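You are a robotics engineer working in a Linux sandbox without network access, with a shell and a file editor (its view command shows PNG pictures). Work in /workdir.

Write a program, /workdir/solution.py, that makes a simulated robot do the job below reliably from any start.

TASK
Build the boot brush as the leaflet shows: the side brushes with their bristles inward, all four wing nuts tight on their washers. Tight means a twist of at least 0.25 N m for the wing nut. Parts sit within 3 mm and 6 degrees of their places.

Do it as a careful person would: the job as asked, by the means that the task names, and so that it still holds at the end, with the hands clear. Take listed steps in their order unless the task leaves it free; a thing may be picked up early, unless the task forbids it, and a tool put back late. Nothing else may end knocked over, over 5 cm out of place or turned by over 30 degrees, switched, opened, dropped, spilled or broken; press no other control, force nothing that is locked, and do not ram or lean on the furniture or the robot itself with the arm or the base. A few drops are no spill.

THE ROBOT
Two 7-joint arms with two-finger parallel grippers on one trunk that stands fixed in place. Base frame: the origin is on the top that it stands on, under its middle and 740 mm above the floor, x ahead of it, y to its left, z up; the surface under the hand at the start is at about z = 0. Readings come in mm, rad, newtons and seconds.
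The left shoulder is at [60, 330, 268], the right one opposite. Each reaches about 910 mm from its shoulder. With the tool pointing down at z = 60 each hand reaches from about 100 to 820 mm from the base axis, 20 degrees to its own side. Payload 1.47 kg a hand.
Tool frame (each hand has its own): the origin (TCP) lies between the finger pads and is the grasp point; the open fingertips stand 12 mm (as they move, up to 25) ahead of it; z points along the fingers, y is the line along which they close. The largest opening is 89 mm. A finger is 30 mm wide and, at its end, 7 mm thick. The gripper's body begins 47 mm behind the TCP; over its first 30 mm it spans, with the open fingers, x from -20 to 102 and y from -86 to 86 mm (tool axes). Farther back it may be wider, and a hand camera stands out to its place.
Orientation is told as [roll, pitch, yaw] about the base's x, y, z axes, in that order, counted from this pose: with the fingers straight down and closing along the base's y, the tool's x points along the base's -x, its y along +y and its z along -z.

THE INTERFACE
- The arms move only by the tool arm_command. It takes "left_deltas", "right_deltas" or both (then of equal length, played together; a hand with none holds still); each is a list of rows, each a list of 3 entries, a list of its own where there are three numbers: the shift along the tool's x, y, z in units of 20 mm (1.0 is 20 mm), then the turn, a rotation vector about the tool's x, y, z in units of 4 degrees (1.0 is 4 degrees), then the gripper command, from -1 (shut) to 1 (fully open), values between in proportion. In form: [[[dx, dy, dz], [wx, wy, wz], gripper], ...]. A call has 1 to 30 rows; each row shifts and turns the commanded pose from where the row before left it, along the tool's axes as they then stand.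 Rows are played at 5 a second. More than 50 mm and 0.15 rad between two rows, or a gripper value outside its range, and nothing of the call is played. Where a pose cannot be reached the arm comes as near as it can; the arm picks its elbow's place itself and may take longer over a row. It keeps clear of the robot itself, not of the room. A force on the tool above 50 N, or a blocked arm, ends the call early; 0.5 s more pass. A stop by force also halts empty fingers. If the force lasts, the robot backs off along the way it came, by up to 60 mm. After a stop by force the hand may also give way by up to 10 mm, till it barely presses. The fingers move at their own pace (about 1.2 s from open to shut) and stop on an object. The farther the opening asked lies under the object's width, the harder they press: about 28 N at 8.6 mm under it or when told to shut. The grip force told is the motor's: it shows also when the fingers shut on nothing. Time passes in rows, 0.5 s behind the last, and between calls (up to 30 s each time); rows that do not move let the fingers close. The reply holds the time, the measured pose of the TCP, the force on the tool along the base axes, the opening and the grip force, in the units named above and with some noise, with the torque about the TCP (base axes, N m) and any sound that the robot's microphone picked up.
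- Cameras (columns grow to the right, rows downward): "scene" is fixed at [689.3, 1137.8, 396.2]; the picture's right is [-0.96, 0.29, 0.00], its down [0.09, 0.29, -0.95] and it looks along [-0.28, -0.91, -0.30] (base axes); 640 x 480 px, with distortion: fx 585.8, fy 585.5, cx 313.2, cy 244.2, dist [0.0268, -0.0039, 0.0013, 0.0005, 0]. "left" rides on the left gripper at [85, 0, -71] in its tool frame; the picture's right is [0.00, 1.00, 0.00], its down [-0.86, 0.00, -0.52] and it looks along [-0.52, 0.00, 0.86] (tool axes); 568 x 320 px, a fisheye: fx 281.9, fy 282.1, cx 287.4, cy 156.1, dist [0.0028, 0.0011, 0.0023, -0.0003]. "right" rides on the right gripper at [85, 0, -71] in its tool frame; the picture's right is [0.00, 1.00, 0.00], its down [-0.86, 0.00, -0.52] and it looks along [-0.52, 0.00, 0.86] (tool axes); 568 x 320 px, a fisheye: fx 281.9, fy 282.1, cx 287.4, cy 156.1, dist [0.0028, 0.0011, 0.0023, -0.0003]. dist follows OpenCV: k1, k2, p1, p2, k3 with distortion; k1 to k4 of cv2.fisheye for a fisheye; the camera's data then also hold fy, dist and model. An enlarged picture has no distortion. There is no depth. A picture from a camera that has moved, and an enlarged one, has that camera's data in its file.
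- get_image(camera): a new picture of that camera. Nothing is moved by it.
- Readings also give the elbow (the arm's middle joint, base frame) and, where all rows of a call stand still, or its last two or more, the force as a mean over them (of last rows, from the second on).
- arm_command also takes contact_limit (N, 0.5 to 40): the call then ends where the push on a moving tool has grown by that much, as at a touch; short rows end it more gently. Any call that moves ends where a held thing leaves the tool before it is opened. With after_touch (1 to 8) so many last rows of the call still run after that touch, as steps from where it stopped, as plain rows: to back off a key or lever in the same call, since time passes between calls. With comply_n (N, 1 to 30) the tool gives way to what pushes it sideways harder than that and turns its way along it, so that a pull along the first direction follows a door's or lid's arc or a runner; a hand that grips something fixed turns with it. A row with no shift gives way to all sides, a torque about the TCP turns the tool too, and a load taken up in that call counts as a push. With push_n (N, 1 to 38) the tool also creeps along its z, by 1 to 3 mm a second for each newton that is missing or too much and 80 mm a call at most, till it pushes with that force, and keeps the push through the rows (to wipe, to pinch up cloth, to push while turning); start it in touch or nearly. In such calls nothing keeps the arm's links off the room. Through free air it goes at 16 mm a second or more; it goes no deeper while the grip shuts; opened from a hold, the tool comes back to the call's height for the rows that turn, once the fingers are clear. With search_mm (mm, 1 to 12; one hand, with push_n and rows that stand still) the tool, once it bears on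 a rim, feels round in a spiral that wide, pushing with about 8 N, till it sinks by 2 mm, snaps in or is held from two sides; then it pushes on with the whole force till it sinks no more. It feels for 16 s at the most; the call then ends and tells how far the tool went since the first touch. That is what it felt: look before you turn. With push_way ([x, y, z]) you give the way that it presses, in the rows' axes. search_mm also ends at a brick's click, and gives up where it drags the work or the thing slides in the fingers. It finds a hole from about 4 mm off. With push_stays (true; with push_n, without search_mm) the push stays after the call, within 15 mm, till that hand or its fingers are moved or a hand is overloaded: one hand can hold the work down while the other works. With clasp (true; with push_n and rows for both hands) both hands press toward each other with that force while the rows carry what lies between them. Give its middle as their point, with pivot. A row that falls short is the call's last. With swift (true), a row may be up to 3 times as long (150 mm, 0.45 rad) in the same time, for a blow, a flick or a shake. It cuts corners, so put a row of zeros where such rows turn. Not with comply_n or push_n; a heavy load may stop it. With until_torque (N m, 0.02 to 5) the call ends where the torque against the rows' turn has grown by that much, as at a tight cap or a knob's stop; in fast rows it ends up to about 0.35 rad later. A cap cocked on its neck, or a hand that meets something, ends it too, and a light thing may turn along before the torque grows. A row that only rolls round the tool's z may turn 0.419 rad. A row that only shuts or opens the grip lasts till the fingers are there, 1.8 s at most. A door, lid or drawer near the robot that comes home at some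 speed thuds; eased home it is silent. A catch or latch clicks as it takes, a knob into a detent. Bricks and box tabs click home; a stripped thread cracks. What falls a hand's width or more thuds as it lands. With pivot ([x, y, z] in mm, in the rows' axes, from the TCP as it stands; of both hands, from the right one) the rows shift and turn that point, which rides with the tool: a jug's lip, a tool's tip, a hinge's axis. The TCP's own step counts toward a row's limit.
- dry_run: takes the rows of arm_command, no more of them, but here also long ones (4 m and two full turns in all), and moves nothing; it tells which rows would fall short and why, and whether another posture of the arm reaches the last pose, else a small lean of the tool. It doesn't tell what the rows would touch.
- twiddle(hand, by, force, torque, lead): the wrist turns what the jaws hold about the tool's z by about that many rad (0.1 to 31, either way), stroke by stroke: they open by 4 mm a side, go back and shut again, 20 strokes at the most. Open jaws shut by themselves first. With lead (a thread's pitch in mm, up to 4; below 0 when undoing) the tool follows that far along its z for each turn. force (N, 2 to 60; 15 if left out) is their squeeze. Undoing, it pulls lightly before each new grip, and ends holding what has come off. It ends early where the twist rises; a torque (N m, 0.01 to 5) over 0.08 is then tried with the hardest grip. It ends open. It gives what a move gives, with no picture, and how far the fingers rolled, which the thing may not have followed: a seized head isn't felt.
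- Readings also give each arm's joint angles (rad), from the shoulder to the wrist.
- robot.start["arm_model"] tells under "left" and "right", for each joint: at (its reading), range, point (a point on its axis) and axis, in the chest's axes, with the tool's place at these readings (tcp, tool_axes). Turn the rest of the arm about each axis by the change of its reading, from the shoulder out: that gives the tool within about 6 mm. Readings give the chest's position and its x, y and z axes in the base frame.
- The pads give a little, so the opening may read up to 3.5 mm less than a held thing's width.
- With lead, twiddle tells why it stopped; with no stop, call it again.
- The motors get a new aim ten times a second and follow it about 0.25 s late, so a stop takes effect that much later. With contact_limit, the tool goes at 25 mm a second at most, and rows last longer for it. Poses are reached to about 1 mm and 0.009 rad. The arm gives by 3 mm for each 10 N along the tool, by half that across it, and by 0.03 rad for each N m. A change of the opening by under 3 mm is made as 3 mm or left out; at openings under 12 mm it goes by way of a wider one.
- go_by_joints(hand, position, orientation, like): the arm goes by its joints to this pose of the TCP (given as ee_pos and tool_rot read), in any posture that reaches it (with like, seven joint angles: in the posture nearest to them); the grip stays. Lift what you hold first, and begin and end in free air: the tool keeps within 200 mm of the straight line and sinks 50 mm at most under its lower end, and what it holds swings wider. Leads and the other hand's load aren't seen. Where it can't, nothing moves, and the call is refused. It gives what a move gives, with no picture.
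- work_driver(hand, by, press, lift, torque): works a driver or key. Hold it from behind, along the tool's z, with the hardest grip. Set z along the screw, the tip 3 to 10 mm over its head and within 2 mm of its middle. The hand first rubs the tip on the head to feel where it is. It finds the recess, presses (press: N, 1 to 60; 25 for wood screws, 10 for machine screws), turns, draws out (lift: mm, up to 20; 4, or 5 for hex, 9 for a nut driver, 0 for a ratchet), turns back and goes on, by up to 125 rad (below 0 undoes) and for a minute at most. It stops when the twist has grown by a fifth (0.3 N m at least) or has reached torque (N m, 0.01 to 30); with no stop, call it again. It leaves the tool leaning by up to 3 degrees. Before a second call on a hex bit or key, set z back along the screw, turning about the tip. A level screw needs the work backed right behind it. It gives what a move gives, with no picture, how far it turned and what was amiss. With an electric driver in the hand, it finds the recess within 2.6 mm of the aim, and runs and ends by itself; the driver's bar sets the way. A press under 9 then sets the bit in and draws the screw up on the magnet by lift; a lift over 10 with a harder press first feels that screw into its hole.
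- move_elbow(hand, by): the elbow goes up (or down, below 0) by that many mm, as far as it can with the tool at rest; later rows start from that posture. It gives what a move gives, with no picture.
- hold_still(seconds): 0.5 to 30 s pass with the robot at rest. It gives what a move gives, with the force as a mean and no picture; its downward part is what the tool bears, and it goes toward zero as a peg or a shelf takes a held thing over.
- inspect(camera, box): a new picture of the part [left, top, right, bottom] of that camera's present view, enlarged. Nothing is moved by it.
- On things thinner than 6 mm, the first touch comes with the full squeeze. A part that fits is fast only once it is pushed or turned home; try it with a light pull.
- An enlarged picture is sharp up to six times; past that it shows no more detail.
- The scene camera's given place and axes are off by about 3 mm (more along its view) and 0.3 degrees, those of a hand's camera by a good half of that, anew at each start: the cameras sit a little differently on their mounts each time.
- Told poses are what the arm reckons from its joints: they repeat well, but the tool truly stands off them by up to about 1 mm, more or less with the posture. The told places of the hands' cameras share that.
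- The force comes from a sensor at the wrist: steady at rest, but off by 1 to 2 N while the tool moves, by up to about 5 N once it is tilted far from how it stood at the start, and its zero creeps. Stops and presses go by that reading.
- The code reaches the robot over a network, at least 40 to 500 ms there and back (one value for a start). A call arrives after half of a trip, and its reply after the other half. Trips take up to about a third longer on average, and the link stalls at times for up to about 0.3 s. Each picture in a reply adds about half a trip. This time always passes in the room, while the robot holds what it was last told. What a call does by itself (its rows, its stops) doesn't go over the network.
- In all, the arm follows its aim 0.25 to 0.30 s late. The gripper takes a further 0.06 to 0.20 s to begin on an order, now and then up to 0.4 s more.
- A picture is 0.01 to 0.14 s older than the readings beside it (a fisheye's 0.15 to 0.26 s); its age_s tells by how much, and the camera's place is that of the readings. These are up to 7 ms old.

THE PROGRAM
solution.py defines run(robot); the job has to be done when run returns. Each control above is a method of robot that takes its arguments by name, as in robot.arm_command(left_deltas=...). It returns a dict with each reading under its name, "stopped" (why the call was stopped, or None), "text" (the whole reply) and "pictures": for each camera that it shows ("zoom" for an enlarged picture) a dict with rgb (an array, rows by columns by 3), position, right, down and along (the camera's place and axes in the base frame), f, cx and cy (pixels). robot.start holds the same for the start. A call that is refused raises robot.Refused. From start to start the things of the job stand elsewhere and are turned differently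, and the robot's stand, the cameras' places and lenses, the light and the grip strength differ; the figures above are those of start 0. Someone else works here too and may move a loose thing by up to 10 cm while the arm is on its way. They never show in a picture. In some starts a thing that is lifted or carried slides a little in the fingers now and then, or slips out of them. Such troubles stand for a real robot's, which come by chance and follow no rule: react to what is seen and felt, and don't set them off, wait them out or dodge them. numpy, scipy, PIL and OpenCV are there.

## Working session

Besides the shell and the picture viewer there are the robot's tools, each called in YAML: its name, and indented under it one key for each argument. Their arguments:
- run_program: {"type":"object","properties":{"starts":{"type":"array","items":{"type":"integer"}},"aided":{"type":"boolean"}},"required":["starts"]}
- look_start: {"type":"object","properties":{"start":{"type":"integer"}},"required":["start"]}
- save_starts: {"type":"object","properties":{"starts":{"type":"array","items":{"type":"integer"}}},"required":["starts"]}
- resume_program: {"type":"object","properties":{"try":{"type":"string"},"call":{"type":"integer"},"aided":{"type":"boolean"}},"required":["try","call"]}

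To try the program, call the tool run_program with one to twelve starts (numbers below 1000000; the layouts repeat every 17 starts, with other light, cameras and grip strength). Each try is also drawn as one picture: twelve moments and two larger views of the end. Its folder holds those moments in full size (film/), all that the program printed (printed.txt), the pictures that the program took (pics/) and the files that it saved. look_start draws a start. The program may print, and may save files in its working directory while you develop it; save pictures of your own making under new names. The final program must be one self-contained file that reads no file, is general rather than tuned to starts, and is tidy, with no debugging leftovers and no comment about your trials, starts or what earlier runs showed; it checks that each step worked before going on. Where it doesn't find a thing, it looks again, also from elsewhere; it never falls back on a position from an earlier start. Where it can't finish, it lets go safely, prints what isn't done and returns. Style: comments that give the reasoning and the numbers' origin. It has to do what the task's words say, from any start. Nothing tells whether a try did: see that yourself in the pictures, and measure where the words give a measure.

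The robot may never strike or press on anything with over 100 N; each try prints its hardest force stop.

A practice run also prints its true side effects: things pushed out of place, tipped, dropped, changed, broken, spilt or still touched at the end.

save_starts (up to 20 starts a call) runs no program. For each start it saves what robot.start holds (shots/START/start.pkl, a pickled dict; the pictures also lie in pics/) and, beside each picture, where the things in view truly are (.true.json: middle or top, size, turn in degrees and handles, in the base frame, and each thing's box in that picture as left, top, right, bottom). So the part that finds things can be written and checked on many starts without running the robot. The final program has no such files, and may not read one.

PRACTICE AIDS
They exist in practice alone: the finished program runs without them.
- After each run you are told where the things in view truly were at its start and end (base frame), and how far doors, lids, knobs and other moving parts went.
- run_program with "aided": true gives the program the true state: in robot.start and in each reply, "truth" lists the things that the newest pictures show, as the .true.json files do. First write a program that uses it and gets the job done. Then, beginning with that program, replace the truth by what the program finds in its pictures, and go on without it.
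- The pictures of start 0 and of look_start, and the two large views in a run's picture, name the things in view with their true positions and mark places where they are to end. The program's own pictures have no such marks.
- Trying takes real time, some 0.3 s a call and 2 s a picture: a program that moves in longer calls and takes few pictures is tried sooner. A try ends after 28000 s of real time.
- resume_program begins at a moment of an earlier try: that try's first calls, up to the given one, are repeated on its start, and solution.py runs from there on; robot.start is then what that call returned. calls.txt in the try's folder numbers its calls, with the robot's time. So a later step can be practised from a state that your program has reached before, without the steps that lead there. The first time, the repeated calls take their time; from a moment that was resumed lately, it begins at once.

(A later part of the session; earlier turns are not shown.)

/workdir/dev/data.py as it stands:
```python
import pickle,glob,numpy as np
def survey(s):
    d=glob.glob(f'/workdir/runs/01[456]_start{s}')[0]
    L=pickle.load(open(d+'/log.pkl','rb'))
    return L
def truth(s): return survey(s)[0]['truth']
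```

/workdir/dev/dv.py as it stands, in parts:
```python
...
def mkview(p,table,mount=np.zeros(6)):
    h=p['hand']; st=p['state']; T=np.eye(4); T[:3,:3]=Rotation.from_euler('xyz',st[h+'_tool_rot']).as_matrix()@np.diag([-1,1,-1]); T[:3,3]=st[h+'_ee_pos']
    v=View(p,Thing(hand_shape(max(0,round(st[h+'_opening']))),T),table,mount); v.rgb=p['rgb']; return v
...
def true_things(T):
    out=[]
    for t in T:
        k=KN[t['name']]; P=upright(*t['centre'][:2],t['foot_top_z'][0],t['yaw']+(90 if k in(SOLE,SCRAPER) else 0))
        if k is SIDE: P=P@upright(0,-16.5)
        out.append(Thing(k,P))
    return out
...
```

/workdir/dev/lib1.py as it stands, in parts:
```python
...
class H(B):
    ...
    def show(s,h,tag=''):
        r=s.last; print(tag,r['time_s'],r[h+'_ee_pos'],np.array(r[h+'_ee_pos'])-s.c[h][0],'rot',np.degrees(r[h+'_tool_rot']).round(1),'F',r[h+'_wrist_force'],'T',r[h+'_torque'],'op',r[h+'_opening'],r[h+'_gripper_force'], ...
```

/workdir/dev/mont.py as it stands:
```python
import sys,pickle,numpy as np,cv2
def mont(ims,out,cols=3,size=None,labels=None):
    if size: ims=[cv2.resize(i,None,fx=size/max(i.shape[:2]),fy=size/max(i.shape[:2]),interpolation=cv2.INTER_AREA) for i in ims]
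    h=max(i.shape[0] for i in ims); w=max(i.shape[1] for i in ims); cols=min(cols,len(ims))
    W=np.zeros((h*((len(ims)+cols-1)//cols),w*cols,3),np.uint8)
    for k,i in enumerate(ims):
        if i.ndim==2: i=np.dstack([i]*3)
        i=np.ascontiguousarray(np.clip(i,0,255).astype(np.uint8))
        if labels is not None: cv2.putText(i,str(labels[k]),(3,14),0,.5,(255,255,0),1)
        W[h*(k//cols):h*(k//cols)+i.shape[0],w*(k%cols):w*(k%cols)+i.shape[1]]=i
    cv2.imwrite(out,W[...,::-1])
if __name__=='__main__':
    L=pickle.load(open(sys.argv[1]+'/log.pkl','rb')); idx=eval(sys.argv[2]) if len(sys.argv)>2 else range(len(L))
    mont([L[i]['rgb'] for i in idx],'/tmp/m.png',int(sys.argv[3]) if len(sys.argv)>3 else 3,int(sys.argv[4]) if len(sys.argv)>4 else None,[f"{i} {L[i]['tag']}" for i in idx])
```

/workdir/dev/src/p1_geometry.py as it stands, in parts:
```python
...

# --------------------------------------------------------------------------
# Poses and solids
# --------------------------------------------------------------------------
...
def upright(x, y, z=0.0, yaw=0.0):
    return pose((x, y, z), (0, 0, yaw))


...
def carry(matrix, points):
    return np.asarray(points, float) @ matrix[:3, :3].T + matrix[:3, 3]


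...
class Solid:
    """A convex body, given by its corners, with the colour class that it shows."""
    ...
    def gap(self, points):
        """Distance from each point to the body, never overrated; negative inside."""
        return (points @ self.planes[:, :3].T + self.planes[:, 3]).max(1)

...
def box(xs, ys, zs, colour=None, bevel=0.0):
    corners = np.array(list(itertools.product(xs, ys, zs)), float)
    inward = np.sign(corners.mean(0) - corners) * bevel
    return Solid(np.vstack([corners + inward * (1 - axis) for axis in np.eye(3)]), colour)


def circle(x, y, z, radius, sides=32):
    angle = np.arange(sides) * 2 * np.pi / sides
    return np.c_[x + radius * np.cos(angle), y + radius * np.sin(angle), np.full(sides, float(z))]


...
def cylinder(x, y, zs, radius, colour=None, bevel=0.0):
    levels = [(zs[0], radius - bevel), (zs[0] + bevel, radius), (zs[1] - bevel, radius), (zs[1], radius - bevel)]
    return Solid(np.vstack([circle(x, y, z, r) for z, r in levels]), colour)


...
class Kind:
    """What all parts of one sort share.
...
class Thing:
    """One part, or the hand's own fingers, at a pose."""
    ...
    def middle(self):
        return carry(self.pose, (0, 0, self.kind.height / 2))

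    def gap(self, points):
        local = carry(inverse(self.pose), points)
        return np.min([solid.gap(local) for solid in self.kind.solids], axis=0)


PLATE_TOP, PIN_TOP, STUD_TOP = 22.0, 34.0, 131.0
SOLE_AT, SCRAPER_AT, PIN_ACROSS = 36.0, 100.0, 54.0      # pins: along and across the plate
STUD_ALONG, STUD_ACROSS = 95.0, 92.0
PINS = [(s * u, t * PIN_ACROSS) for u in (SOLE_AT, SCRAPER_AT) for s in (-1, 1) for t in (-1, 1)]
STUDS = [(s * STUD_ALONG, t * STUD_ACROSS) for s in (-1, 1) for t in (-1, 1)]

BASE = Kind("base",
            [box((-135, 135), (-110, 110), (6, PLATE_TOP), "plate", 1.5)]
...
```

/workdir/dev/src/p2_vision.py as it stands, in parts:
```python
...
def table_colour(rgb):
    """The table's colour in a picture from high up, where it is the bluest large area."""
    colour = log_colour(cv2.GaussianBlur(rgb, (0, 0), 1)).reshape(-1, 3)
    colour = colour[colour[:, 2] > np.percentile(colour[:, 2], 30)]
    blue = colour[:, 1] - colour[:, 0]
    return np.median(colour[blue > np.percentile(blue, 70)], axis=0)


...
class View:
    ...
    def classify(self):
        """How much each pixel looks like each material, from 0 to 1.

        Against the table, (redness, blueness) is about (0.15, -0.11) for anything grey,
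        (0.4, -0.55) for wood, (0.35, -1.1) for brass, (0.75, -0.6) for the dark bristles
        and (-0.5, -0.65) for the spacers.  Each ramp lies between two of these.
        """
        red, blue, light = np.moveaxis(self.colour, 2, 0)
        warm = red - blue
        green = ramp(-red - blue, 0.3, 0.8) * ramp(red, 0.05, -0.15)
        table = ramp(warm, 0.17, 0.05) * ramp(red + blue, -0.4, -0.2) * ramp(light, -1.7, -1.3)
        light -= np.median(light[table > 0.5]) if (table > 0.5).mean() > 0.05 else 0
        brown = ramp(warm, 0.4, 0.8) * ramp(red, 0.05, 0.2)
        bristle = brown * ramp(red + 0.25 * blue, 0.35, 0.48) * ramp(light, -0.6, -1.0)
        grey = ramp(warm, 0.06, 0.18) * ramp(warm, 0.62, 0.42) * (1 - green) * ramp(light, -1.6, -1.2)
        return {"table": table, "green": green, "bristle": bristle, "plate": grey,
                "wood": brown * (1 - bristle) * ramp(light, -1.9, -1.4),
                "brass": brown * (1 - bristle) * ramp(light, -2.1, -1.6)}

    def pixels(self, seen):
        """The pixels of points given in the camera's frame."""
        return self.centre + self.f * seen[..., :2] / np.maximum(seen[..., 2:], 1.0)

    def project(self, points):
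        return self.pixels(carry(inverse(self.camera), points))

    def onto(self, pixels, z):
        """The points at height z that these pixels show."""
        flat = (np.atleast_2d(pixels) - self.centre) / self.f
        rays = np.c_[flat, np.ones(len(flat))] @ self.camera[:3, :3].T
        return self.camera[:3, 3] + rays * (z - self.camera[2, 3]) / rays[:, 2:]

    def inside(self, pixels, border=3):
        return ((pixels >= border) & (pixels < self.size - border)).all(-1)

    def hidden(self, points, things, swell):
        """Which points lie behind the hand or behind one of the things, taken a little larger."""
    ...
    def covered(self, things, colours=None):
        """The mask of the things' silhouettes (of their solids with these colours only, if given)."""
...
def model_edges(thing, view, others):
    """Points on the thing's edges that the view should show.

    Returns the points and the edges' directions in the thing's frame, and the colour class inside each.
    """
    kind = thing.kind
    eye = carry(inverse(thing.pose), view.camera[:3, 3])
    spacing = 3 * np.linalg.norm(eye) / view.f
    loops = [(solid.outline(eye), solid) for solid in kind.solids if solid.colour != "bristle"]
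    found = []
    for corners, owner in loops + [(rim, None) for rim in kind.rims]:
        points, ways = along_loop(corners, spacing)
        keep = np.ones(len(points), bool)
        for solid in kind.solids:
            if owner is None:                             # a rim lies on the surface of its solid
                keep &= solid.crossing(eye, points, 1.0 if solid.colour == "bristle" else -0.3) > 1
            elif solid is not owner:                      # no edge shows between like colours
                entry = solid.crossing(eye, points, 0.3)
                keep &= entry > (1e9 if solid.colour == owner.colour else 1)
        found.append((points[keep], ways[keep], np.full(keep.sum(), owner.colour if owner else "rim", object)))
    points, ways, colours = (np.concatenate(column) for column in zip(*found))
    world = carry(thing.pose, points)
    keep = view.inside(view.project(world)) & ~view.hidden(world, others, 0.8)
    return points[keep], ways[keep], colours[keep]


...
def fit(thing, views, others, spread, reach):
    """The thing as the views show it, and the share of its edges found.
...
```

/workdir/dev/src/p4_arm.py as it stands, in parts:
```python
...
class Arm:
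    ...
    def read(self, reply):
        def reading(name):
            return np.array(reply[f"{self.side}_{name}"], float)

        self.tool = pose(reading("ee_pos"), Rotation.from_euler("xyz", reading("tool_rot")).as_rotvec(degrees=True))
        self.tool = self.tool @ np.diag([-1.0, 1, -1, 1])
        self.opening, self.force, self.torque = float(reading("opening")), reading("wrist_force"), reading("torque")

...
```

View /tmp/m.png

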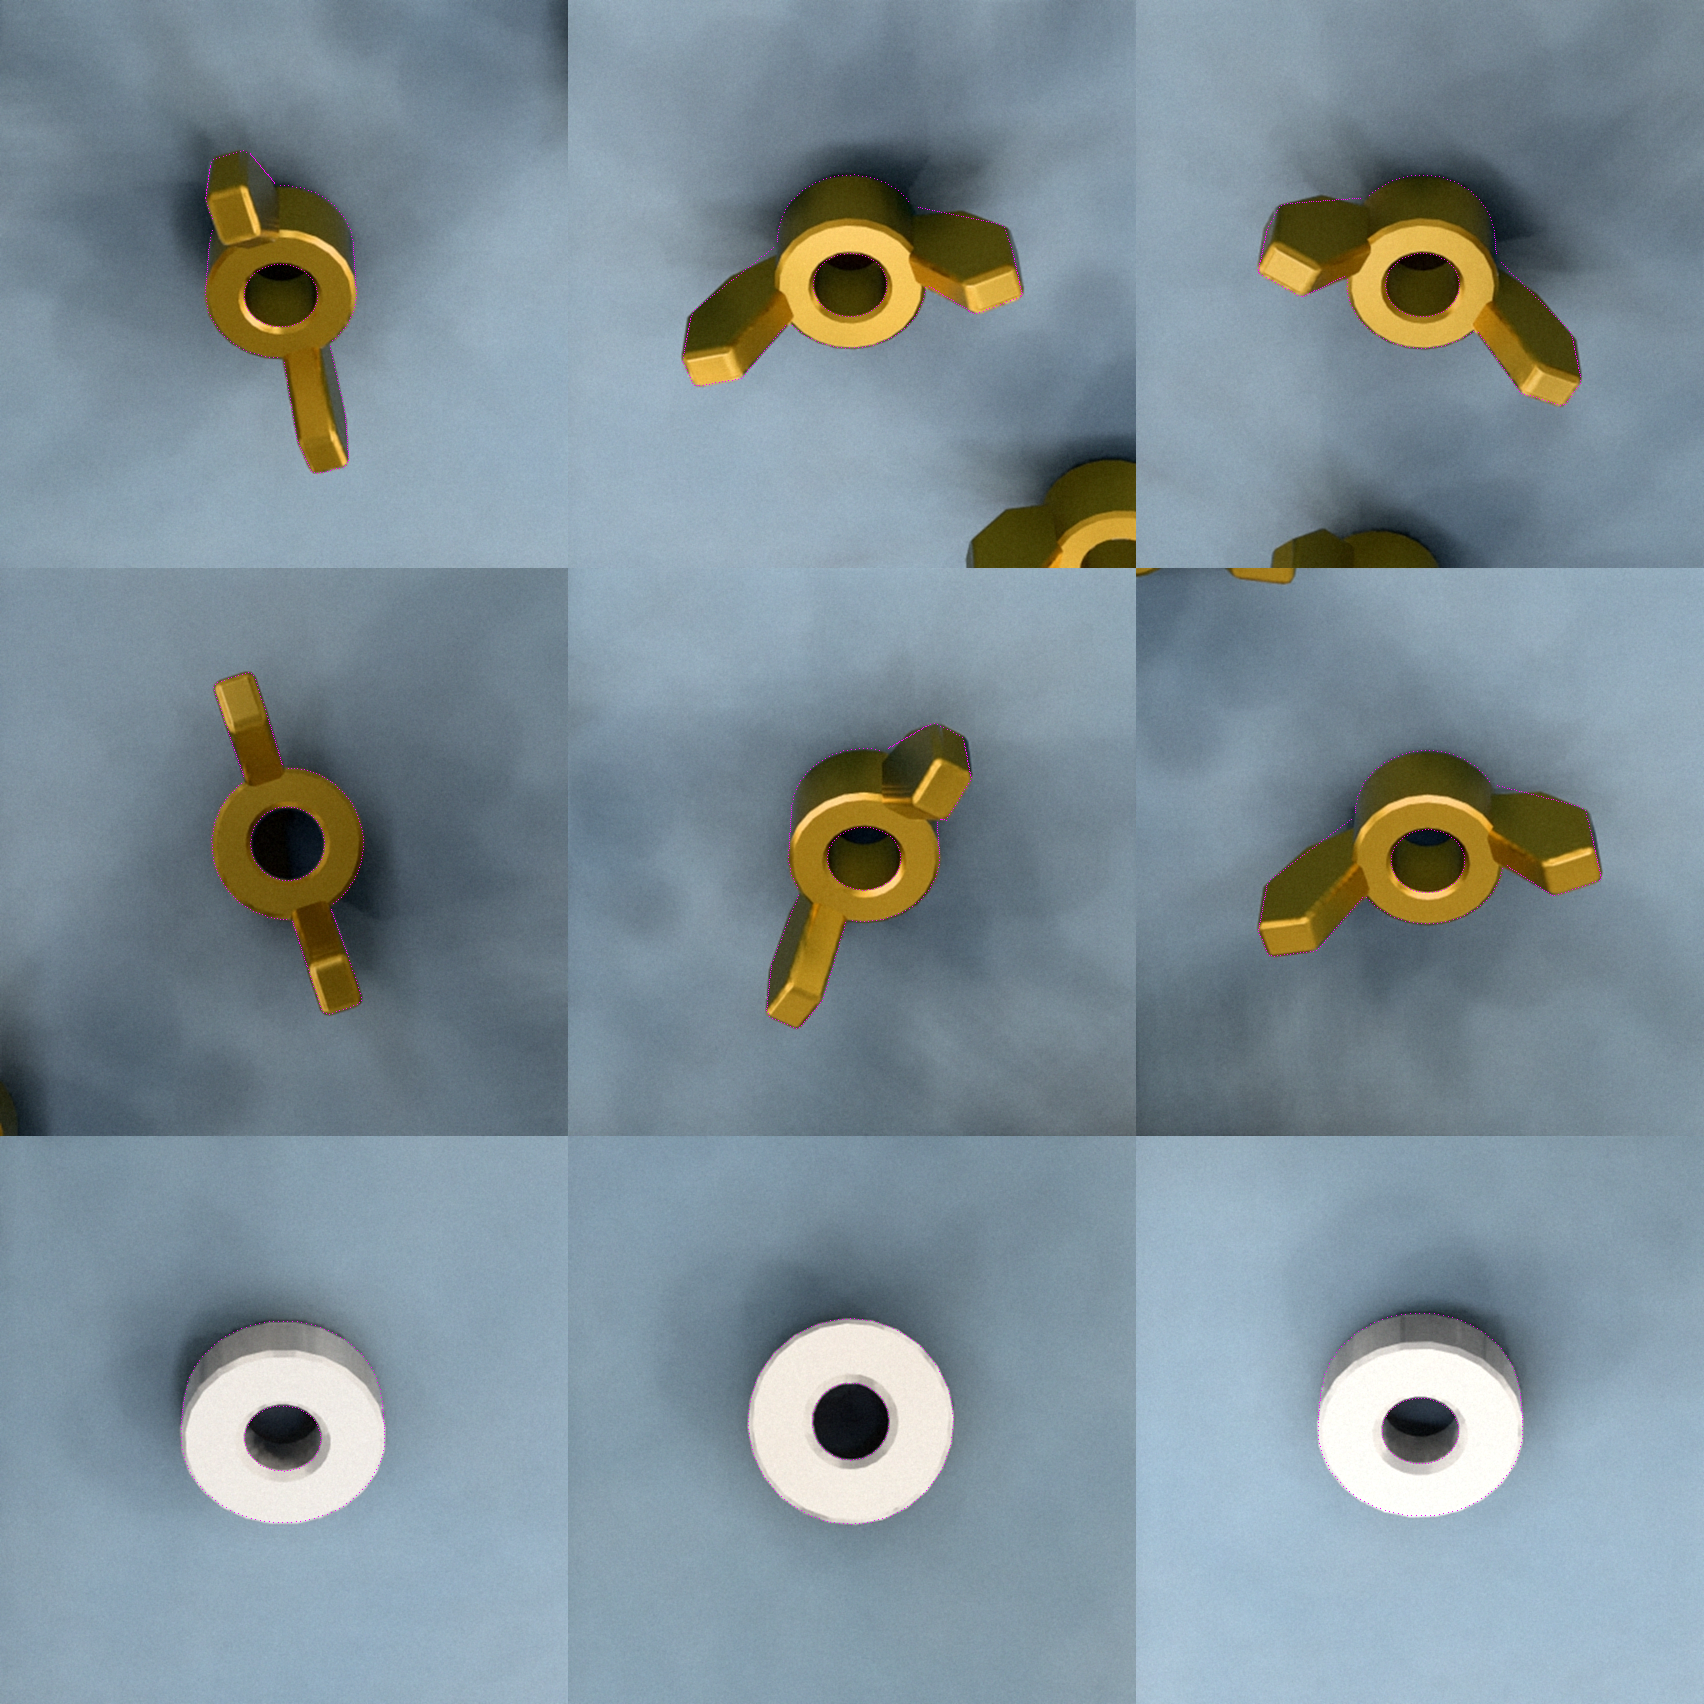

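View /tmp/m2.png

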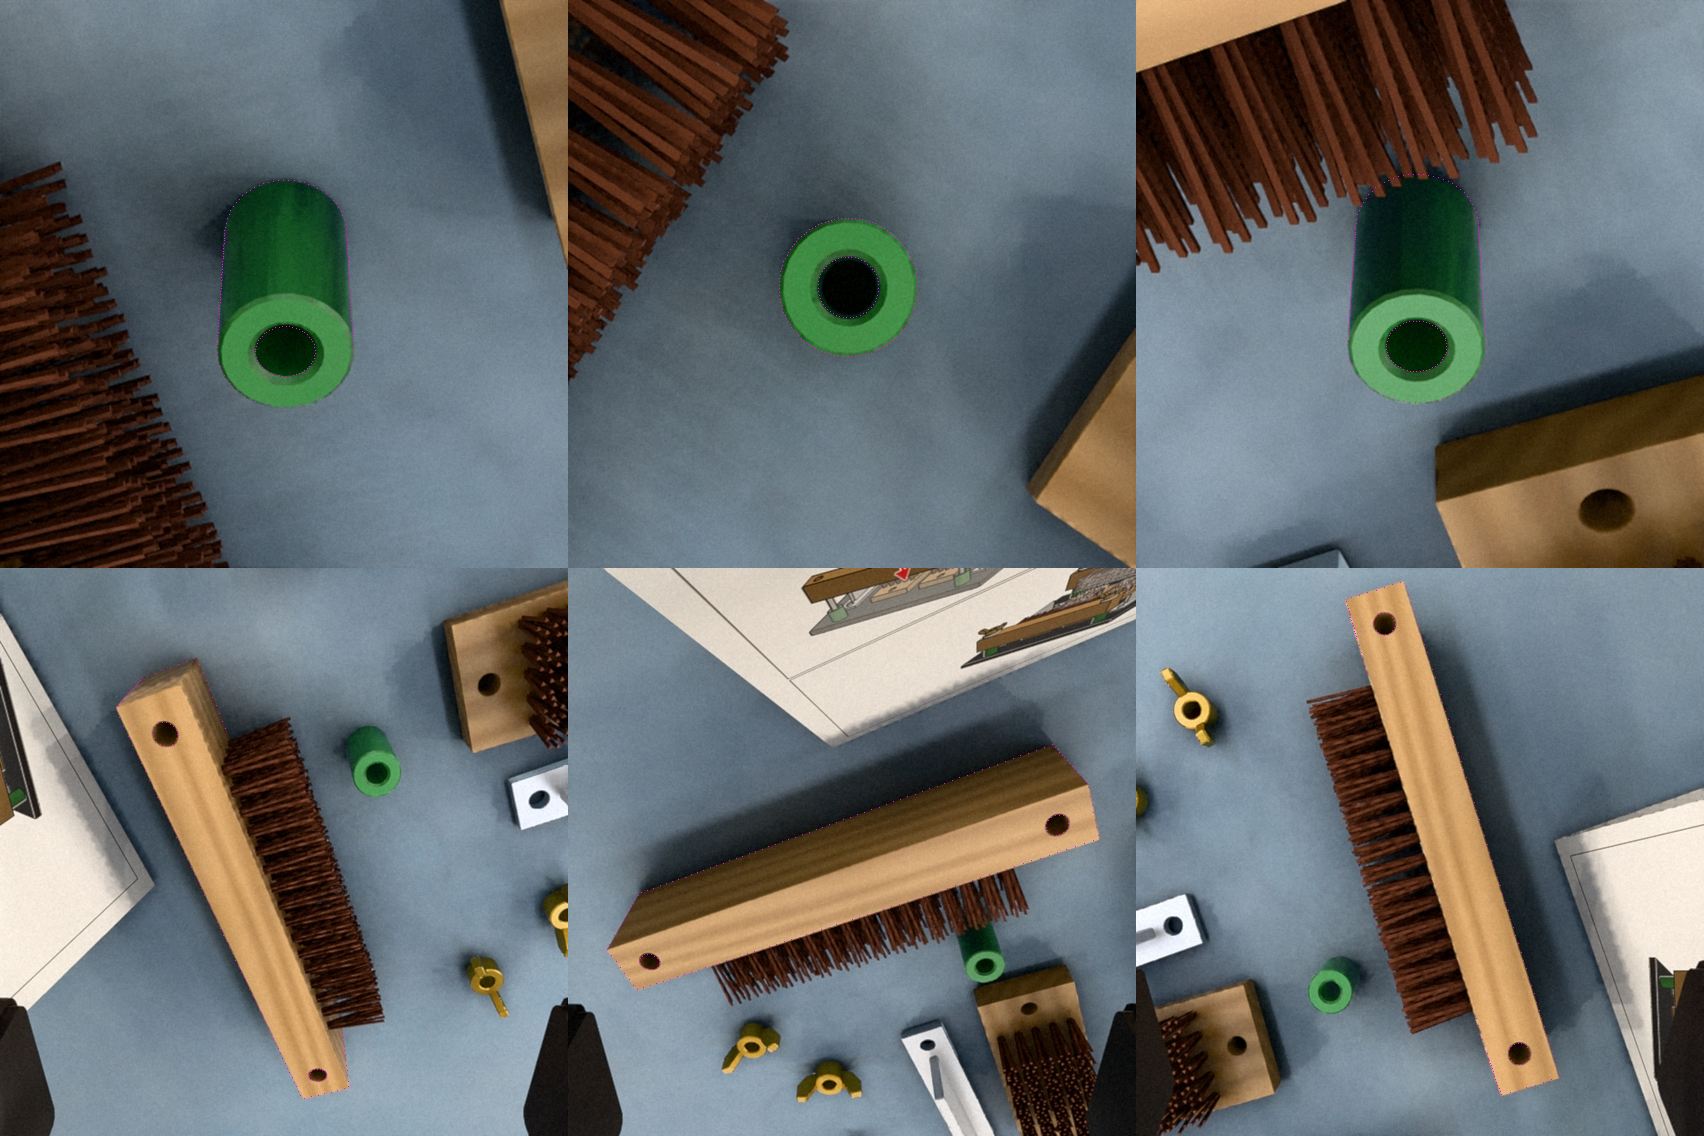

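```bash
cd /workdir; python3 - <<'E'
f='dev/src/p1_geometry.py'; s=open(f).read()
a=s.index('BASE = Kind("base"'); b=s.index("# --------------------------------------------------------------------------\n# The hand, in")
s=s[:a]+'''WING = ((7, 2), (15, 6), (19.7, 12), (19.7, 21), (19, 21.9), (14, 21.9), (7, 10))      # outline as (x, z)

BASE = Kind("base",
            [box((-135, 135), (-110, 110), (8, PLATE_TOP), "grey", 1.3)]
            + [cylinder(x, y, (PLATE_TOP, PIN_TOP), 3.9, "steel", 0.9) for x, y in PINS]
            + [cylinder(x, y, (PLATE_TOP, STUD_TOP), 3.9, "steel", 0.9) for x, y in STUDS],
            [], 180)
SOLE = Kind("sole brush",
            [box((-65, 65), (-27, 27), (0, 16), "wood", 0.6), box((-46, 46), (-24, 24), (16, 43), "bristle")],
            [circle(s * PIN_ACROSS, 0, 16, 4.5) for s in (-1, 1)], 180)
SCRAPER = Kind("scraper",
               [box((-65, 65), (-13, 13), (0, 6), "steel", 0.5), box((-45, 45), (-3, 3), (6, 40), "steel", 0.7)],
               [circle(s * PIN_ACROSS, 0, 6, 4.5) for s in (-1, 1)], 180)
SPACER = Kind("spacer", [cylinder(0, 0, (0, 36), 10, "green", 0.7)], [circle(0, 0, 35, 4.5)], 0)
SIDE = Kind("side brush",                                # its bristles point along +y
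            [box((-110, 110), (-13, 13), (0, 50), "wood", 0.6), box((-77, 77), (13, 42), (6, 44), "bristle")],
            [circle(s * STUD_ALONG, 0, 50, 4.5) for s in (-1, 1)], 360)
WASHER = Kind("washer", [cylinder(0, 0, (0, 8), 12, "steel", 0.7)], [circle(0, 0, 7, 4.5)], 0)
NUT = Kind("wing nut",
           [cylinder(0, 0, (0, 12), 9, "brass", 0.7)]
           + [Solid([(s * x, y, z) for x, z in WING for y in (-2.4, 2.4)], "brass") for s in (-1, 1)],
           [circle(0, 0, 11.3, 4.4)], 180)


'''+s[b:]
s=s.replace("22.0, 34.0, 131.0","22.0, 34.0, 131.3")
open(f,'w').write(s)
f='dev/src/p2_vision.py'; s=open(f).read()
s=s.replace('"plate": grey','"grey": grey').replace('else -0.3) > 1','else -1.2) > 1')
open(f,'w').write(s)
E
sed -i 's/P@upright(0,-16.5)/P@upright(0,-14.5)/' dev/dv.py
cat > dev/src/p3_finding.py <<'E'
# --------------------------------------------------------------------------
# Finding things
# --------------------------------------------------------------------------

SHOWS = {"grey": ("grey",), "steel": ("grey",), "wood": ("wood", "bristle"), "bristle": ("wood", "bristle"),
         "green": ("green",), "brass": ("brass",)}


def grown(mask, pixels):
    return cv2.dilate(mask.astype(np.uint8), cv2.getStructuringElement(cv2.MORPH_ELLIPSE, (2 * pixels + 1,) * 2)) > 0


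def in_sight(thing, view, others):
    """The share of the thing's corners that the view could show."""
    corners = carry(thing.pose, thing.kind.solids[0].corners)
    return float((view.inside(view.project(corners)) & ~view.hidden(corners, others, 0)).mean())


def look_alike(thing, view, others):
    """How much of the thing's silhouette has its colours, and how much table lies around it."""
    known = grown(view.covered([view.hand, *others]), 1)
    whole = view.covered([thing])
    colours = {name for solid in thing.kind.solids for name in SHOWS[solid.colour]}
    own = sum(view.classes[name] for name in colours)[whole & ~known]
    around = view.classes["table"][grown(whole, 7) & ~grown(whole, 3) & ~known]
    return (float(own.mean()) if own.size else 0.0), (float(around.mean()) if around.size else 1.0)


def on_table(guess, views, others, reach):
    """Fits a thing that stands on the table near the guess; None if the views do not bear it out."""
    slack = reach / 2
    turn = np.degrees(slack / guess.kind.radius) if guess.kind.symmetry else 0
    thing, share = fit(guess, views, others, (slack, slack, 0, 0, 0, turn), reach)
    own, around = look_alike(thing, views[0], others)
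    thing.score = share * own
    return thing if share > 0.7 and own > 0.55 and around > 0.4 else None


def blobs(view, mask, z, least):
    """The patches of a mask, laid on the plane at height z: middle, yaw of the long side, length, width."""
    count, labels = cv2.connectedComponents(mask.astype(np.uint8))
    for label in np.flatnonzero(np.bincount(labels.ravel())[1:] > 20) + 1:
        points = view.onto(np.argwhere(labels == label)[:, ::-1], z)[:, :2]
        middle, (a, b), angle = cv2.minAreaRect(points.astype(np.float32))
        if max(a, b) >= least:
            yield np.array(middle), angle + (0 if a > b else 90), max(a, b), min(a, b)


def guesses(view, kind, free):
    """Rough poses for things of this kind, from the patches of its colour among the free pixels."""
    def patches(name, z, least, closing=0, opening=1):
        mask = (view.classes[name] > 0.5) & free
        mask = ~grown(~grown(mask, closing), closing + opening)
        return blobs(view, grown(mask, opening), z, least)

    if kind is BASE:
        return [upright(*at, 0, yaw) for at, yaw, length, width in patches("grey", 20, 240, 1, 9)
                if length < 300 and 190 < width < 250]
    if kind is SOLE:
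        return [upright(*at, 0, yaw) for at, yaw, length, _ in patches("bristle", 32, 60, 4, 3) if length < 125]
    if kind is SIDE:
        return [upright(*at, 0, yaw + flip) @ upright(0, -27) for at, yaw, _, _ in patches("bristle", 28, 115, 4, 3)
                for flip in (0, 180)]
    if kind is SCRAPER:                                  # its blade's top may widen the patch to either side
        return [upright(*at, 0, yaw) @ upright(0, side * max(width - 26, 0) / 2)
                for at, yaw, length, width in patches("grey", 5, 100, 2, 2) if length < 175 and width < 75 for side in (-1, 1)]
    if kind is NUT:
        return [upright(*at, 0, yaw + turn) for at, yaw, length, _ in patches("brass", 11, 20, 1, 0) if length < 55
                for turn in (0, -25, 25)]
    name, z = ("green", 18) if kind is SPACER else ("grey", 5)
    return [upright(*at) for at, _, length, _ in patches(name, z, 15, 1, 1) if length < 60]


def find(view, kinds, known):
    """The things of these kinds that stand on the table in the view and are not yet known."""
    found = []
    for kind in kinds:
        others = [*known, *found]
        free = ~grown(view.covered([view.hand, *others]), 2)
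        reach = {BASE: 20, SIDE: 16, SOLE: 14, SCRAPER: 12}.get(kind, 6)
        fits = [on_table(Thing(kind, guess), [view], others, reach) for guess in guesses(view, kind, free)]
        for thing in sorted(filter(None, fits), key=lambda thing: -thing.score):
            if in_sight(thing, view, []) > 0.45 and all(other.gap(thing.middle[None])[0] > 3 for other in [*known, *found]):
                found.append(thing)
    return found


E
cat > /tmp/t.py <<'E'
exec(open('/workdir/dev/dv.py').read())
import time
ORDER=[BASE,SIDE,SOLE,SCRAPER,SPACER,NUT,WASHER]
for s in eval(sys.argv[1]):
    L=survey(s); T=true_things(L[0]['truth']); t0=time.time(); msg=''
    tabs={'left':table_colour(L[6]['rgb']),'right':table_colour(L[16]['rgb'])}
    b=find(mkview(L[6],tabs['left']),[BASE],[]); b2=find(mkview(L[16],tabs['right']),[BASE],[])
    if len(b)!=1 or len(b2)!=1: print(s,'BASE',len(b),len(b2))
    for i in(2,4,6,7,9,12,14,16,17,19):
        v=mkview(L[i],tabs[L[i]['hand']]); F=find(v,ORDER[1:],[T[0]])
        for f in F:
            d=[np.linalg.norm(f.middle-t.middle) for t in T if t.kind is f.kind]
            if f.kind is not NUT and min(d)>6: msg+=f' [{i} false {f.kind.name} {f.middle.round()} d{min(d):.0f} sc{f.score:.2f}]'
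        for t in T[1:]:
            if in_sight(t,v,[o for o in T if o is not t])>.9 and not any(f.kind is t.kind and np.linalg.norm(f.middle-t.middle)<6 for f in F): msg+=f' [{i} miss {t.kind.name} {t.middle.round()}]'
        if i in(4,12): msg+=f' nuts{sum(f.kind is NUT for f in F)}'
    print(s,'%.0fs'%(time.time()-t0),msg,flush=True)
E
python3 /tmp/t.py "range(0,17,2)" > /tmp/o1 & python3 /tmp/t.py "range(1,17,2)" > /tmp/o2; wait; cat /tmp/o1 /tmp/o2
```

```text
0 6s  nuts2 [6 false washer [505. 535.   4.] d12 sc0.52] [12 false scraper [501. -11.  20.] d407 sc0.59] [12 false washer [487. 129.   4.] d344 sc0.48] nuts2
2 6s  nuts2 [6 miss sole brush [242. 111.  22.]] nuts2 [14 miss sole brush [242. 111.  22.]]
4 6s  [4 false spacer [312.  39.  18.] d8 sc0.59] nuts2 [6 false washer [220.  20.   4.] d136 sc0.52] nuts2 [17 false spacer [263.  -1.  18.] d8 sc0.53] [17 miss sole brush [238. 114.  22.]]
6 6s  nuts3 [6 false washer [116. 131.   4.] d72 sc0.86] nuts2 [17 false washer [194.  52.   4.] d93 sc0.88] [19 false scraper [161.  94.  20.] d7 sc0.72]
8 7s  nuts2 [6 false washer [221.  12.   4.] d165 sc0.79] [6 miss sole brush [237. 117.  22.]] nuts2 [16 false scraper [227. 616.  20.] d374 sc0.74] [16 false scraper [576. 469.  20.] d9 sc0.61]
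10 6s  nuts2 [6 false washer [ 29. 147.   4.] d6 sc0.96] [6 false washer [ 97. 137.   4.] d63 sc0.83] [6 miss sole brush [241. 117.  22.]] [6 miss washer [ 35. 149.   4.]] [9 false washer [458. -48.   4.] d237 sc0.55] [9 miss spacer [335.  41.  18.]] [12 false washer [ 14. -42.   4.] d192 sc0.44] nuts2 [16 false washer [479. 540.   4.] d10 sc0.55]
12 6s  nuts2 [6 false washer [ 64. 162.   4.] d7 sc0.95] [6 false washer [217.  18.   4.] d115 sc0.88] [6 miss washer [ 70. 165.   4.]] nuts2 [16 false scraper [236. 623.  20.] d391 sc0.78] [16 false washer [491. 548.   4.] d7 sc0.58]
14 7s  nuts2 [6 false washer [217.  38.   4.] d69 sc0.73] [9 false scraper [567. 464.  20.] d6 sc0.70] [9 false washer [451. -37.   4.] d179 sc0.44] nuts2 [17 miss spacer [257.  74.  18.]]
16 6s  nuts2 [9 miss sole brush [188. 164.  22.]] nuts2 [16 false scraper [ 89. 319.  20.] d267 sc0.61] [17 false washer [221.  33.   4.] d88 sc0.87]
1 6s  [4 false washer [613. 507.   4.] d6 sc0.97] [4 false washer [592. 581.   4.] d8 sc0.95] [4 miss washer [589. 574.   4.]] [4 miss washer [609. 502.   4.]] [4 miss wing nut [685. 491.  11.]] nuts2 [6 false side brush [725. 313.  25.] d7 sc0.95] [6 false washer [616. 508.   4.] d9 sc0.98] [6 miss scraper [558. 473.  20.]] [7 false washer [126.  53.   4.] d6 sc0.98] [7 miss scraper [189.  68.  20.]] [7 miss washer [130.  58.   4.]] nuts2 [14 miss sole brush [247. 106.  21.]] [19 false scraper [195.  73.  20.] d7 sc0.69]
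3 6s  nuts2 [6 false scraper [536. 508.  20.] d12 sc0.41] [6 false washer [216.   7.   4.] d119 sc0.50] [6 miss spacer [588. 333.  18.]] [6 miss spacer [609. 366.  18.]] [7 false washer [101.  25.   4.] d9 sc0.45] [9 miss spacer [588. 333.  18.]] [9 miss spacer [609. 366.  18.]] nuts2 [16 false washer [448.  -9.   4.] d352 sc0.72] [16 miss spacer [588. 333.  18.]] [16 miss spacer [609. 366.  18.]] [17 miss spacer [588. 333.  18.]] [17 miss spacer [609. 366.  18.]] [19 miss spacer [588. 333.  18.]] [19 miss spacer [609. 366.  18.]]
5 6s  nuts2 [6 false washer [226.  25.   4.] d111 sc0.82] [12 false washer [-22.  28.   4.] d138 sc0.58] nuts2 [14 false spacer [591. 320.  18.] d6 sc0.89] [14 false washer [611. 267.   4.] d243 sc0.59] [17 false scraper [574. 458.  20.] d10 sc0.40]
7 6s  nuts2 [7 false scraper [153.  76.  20.] d7 sc0.51] nuts2 [14 false spacer [588. 312.  18.] d7 sc0.79]
9 7s  nuts2 [6 miss scraper [583. 442.  20.]] [9 false washer [175.  82.   4.] d106 sc0.74] [9 miss sole brush [182. 194.  22.]] nuts2 [16 miss scraper [583. 442.  20.]]
11 7s  nuts2 [6 false washer [107. 139.   4.] d79 sc0.88] [9 miss washer [122. 217.   4.]] nuts2 [16 false scraper [152.  96.  20.] d7 sc0.61] [17 miss washer [122. 217.   4.]] [19 false scraper [154. 109.  20.] d12 sc0.73]
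13 7s  nuts2 [6 false washer [224.  41.   4.] d151 sc0.82] nuts2 [19 false washer [ 75. 165.   4.] d10 sc0.66]
15 8s  nuts2 [6 false washer [224.  22.   4.] d109 sc0.57] nuts2 [16 false scraper [236. 619.  20.] d381 sc0.74] [19 false spacer [638. 343.  18.] d10 sc0.51]
```

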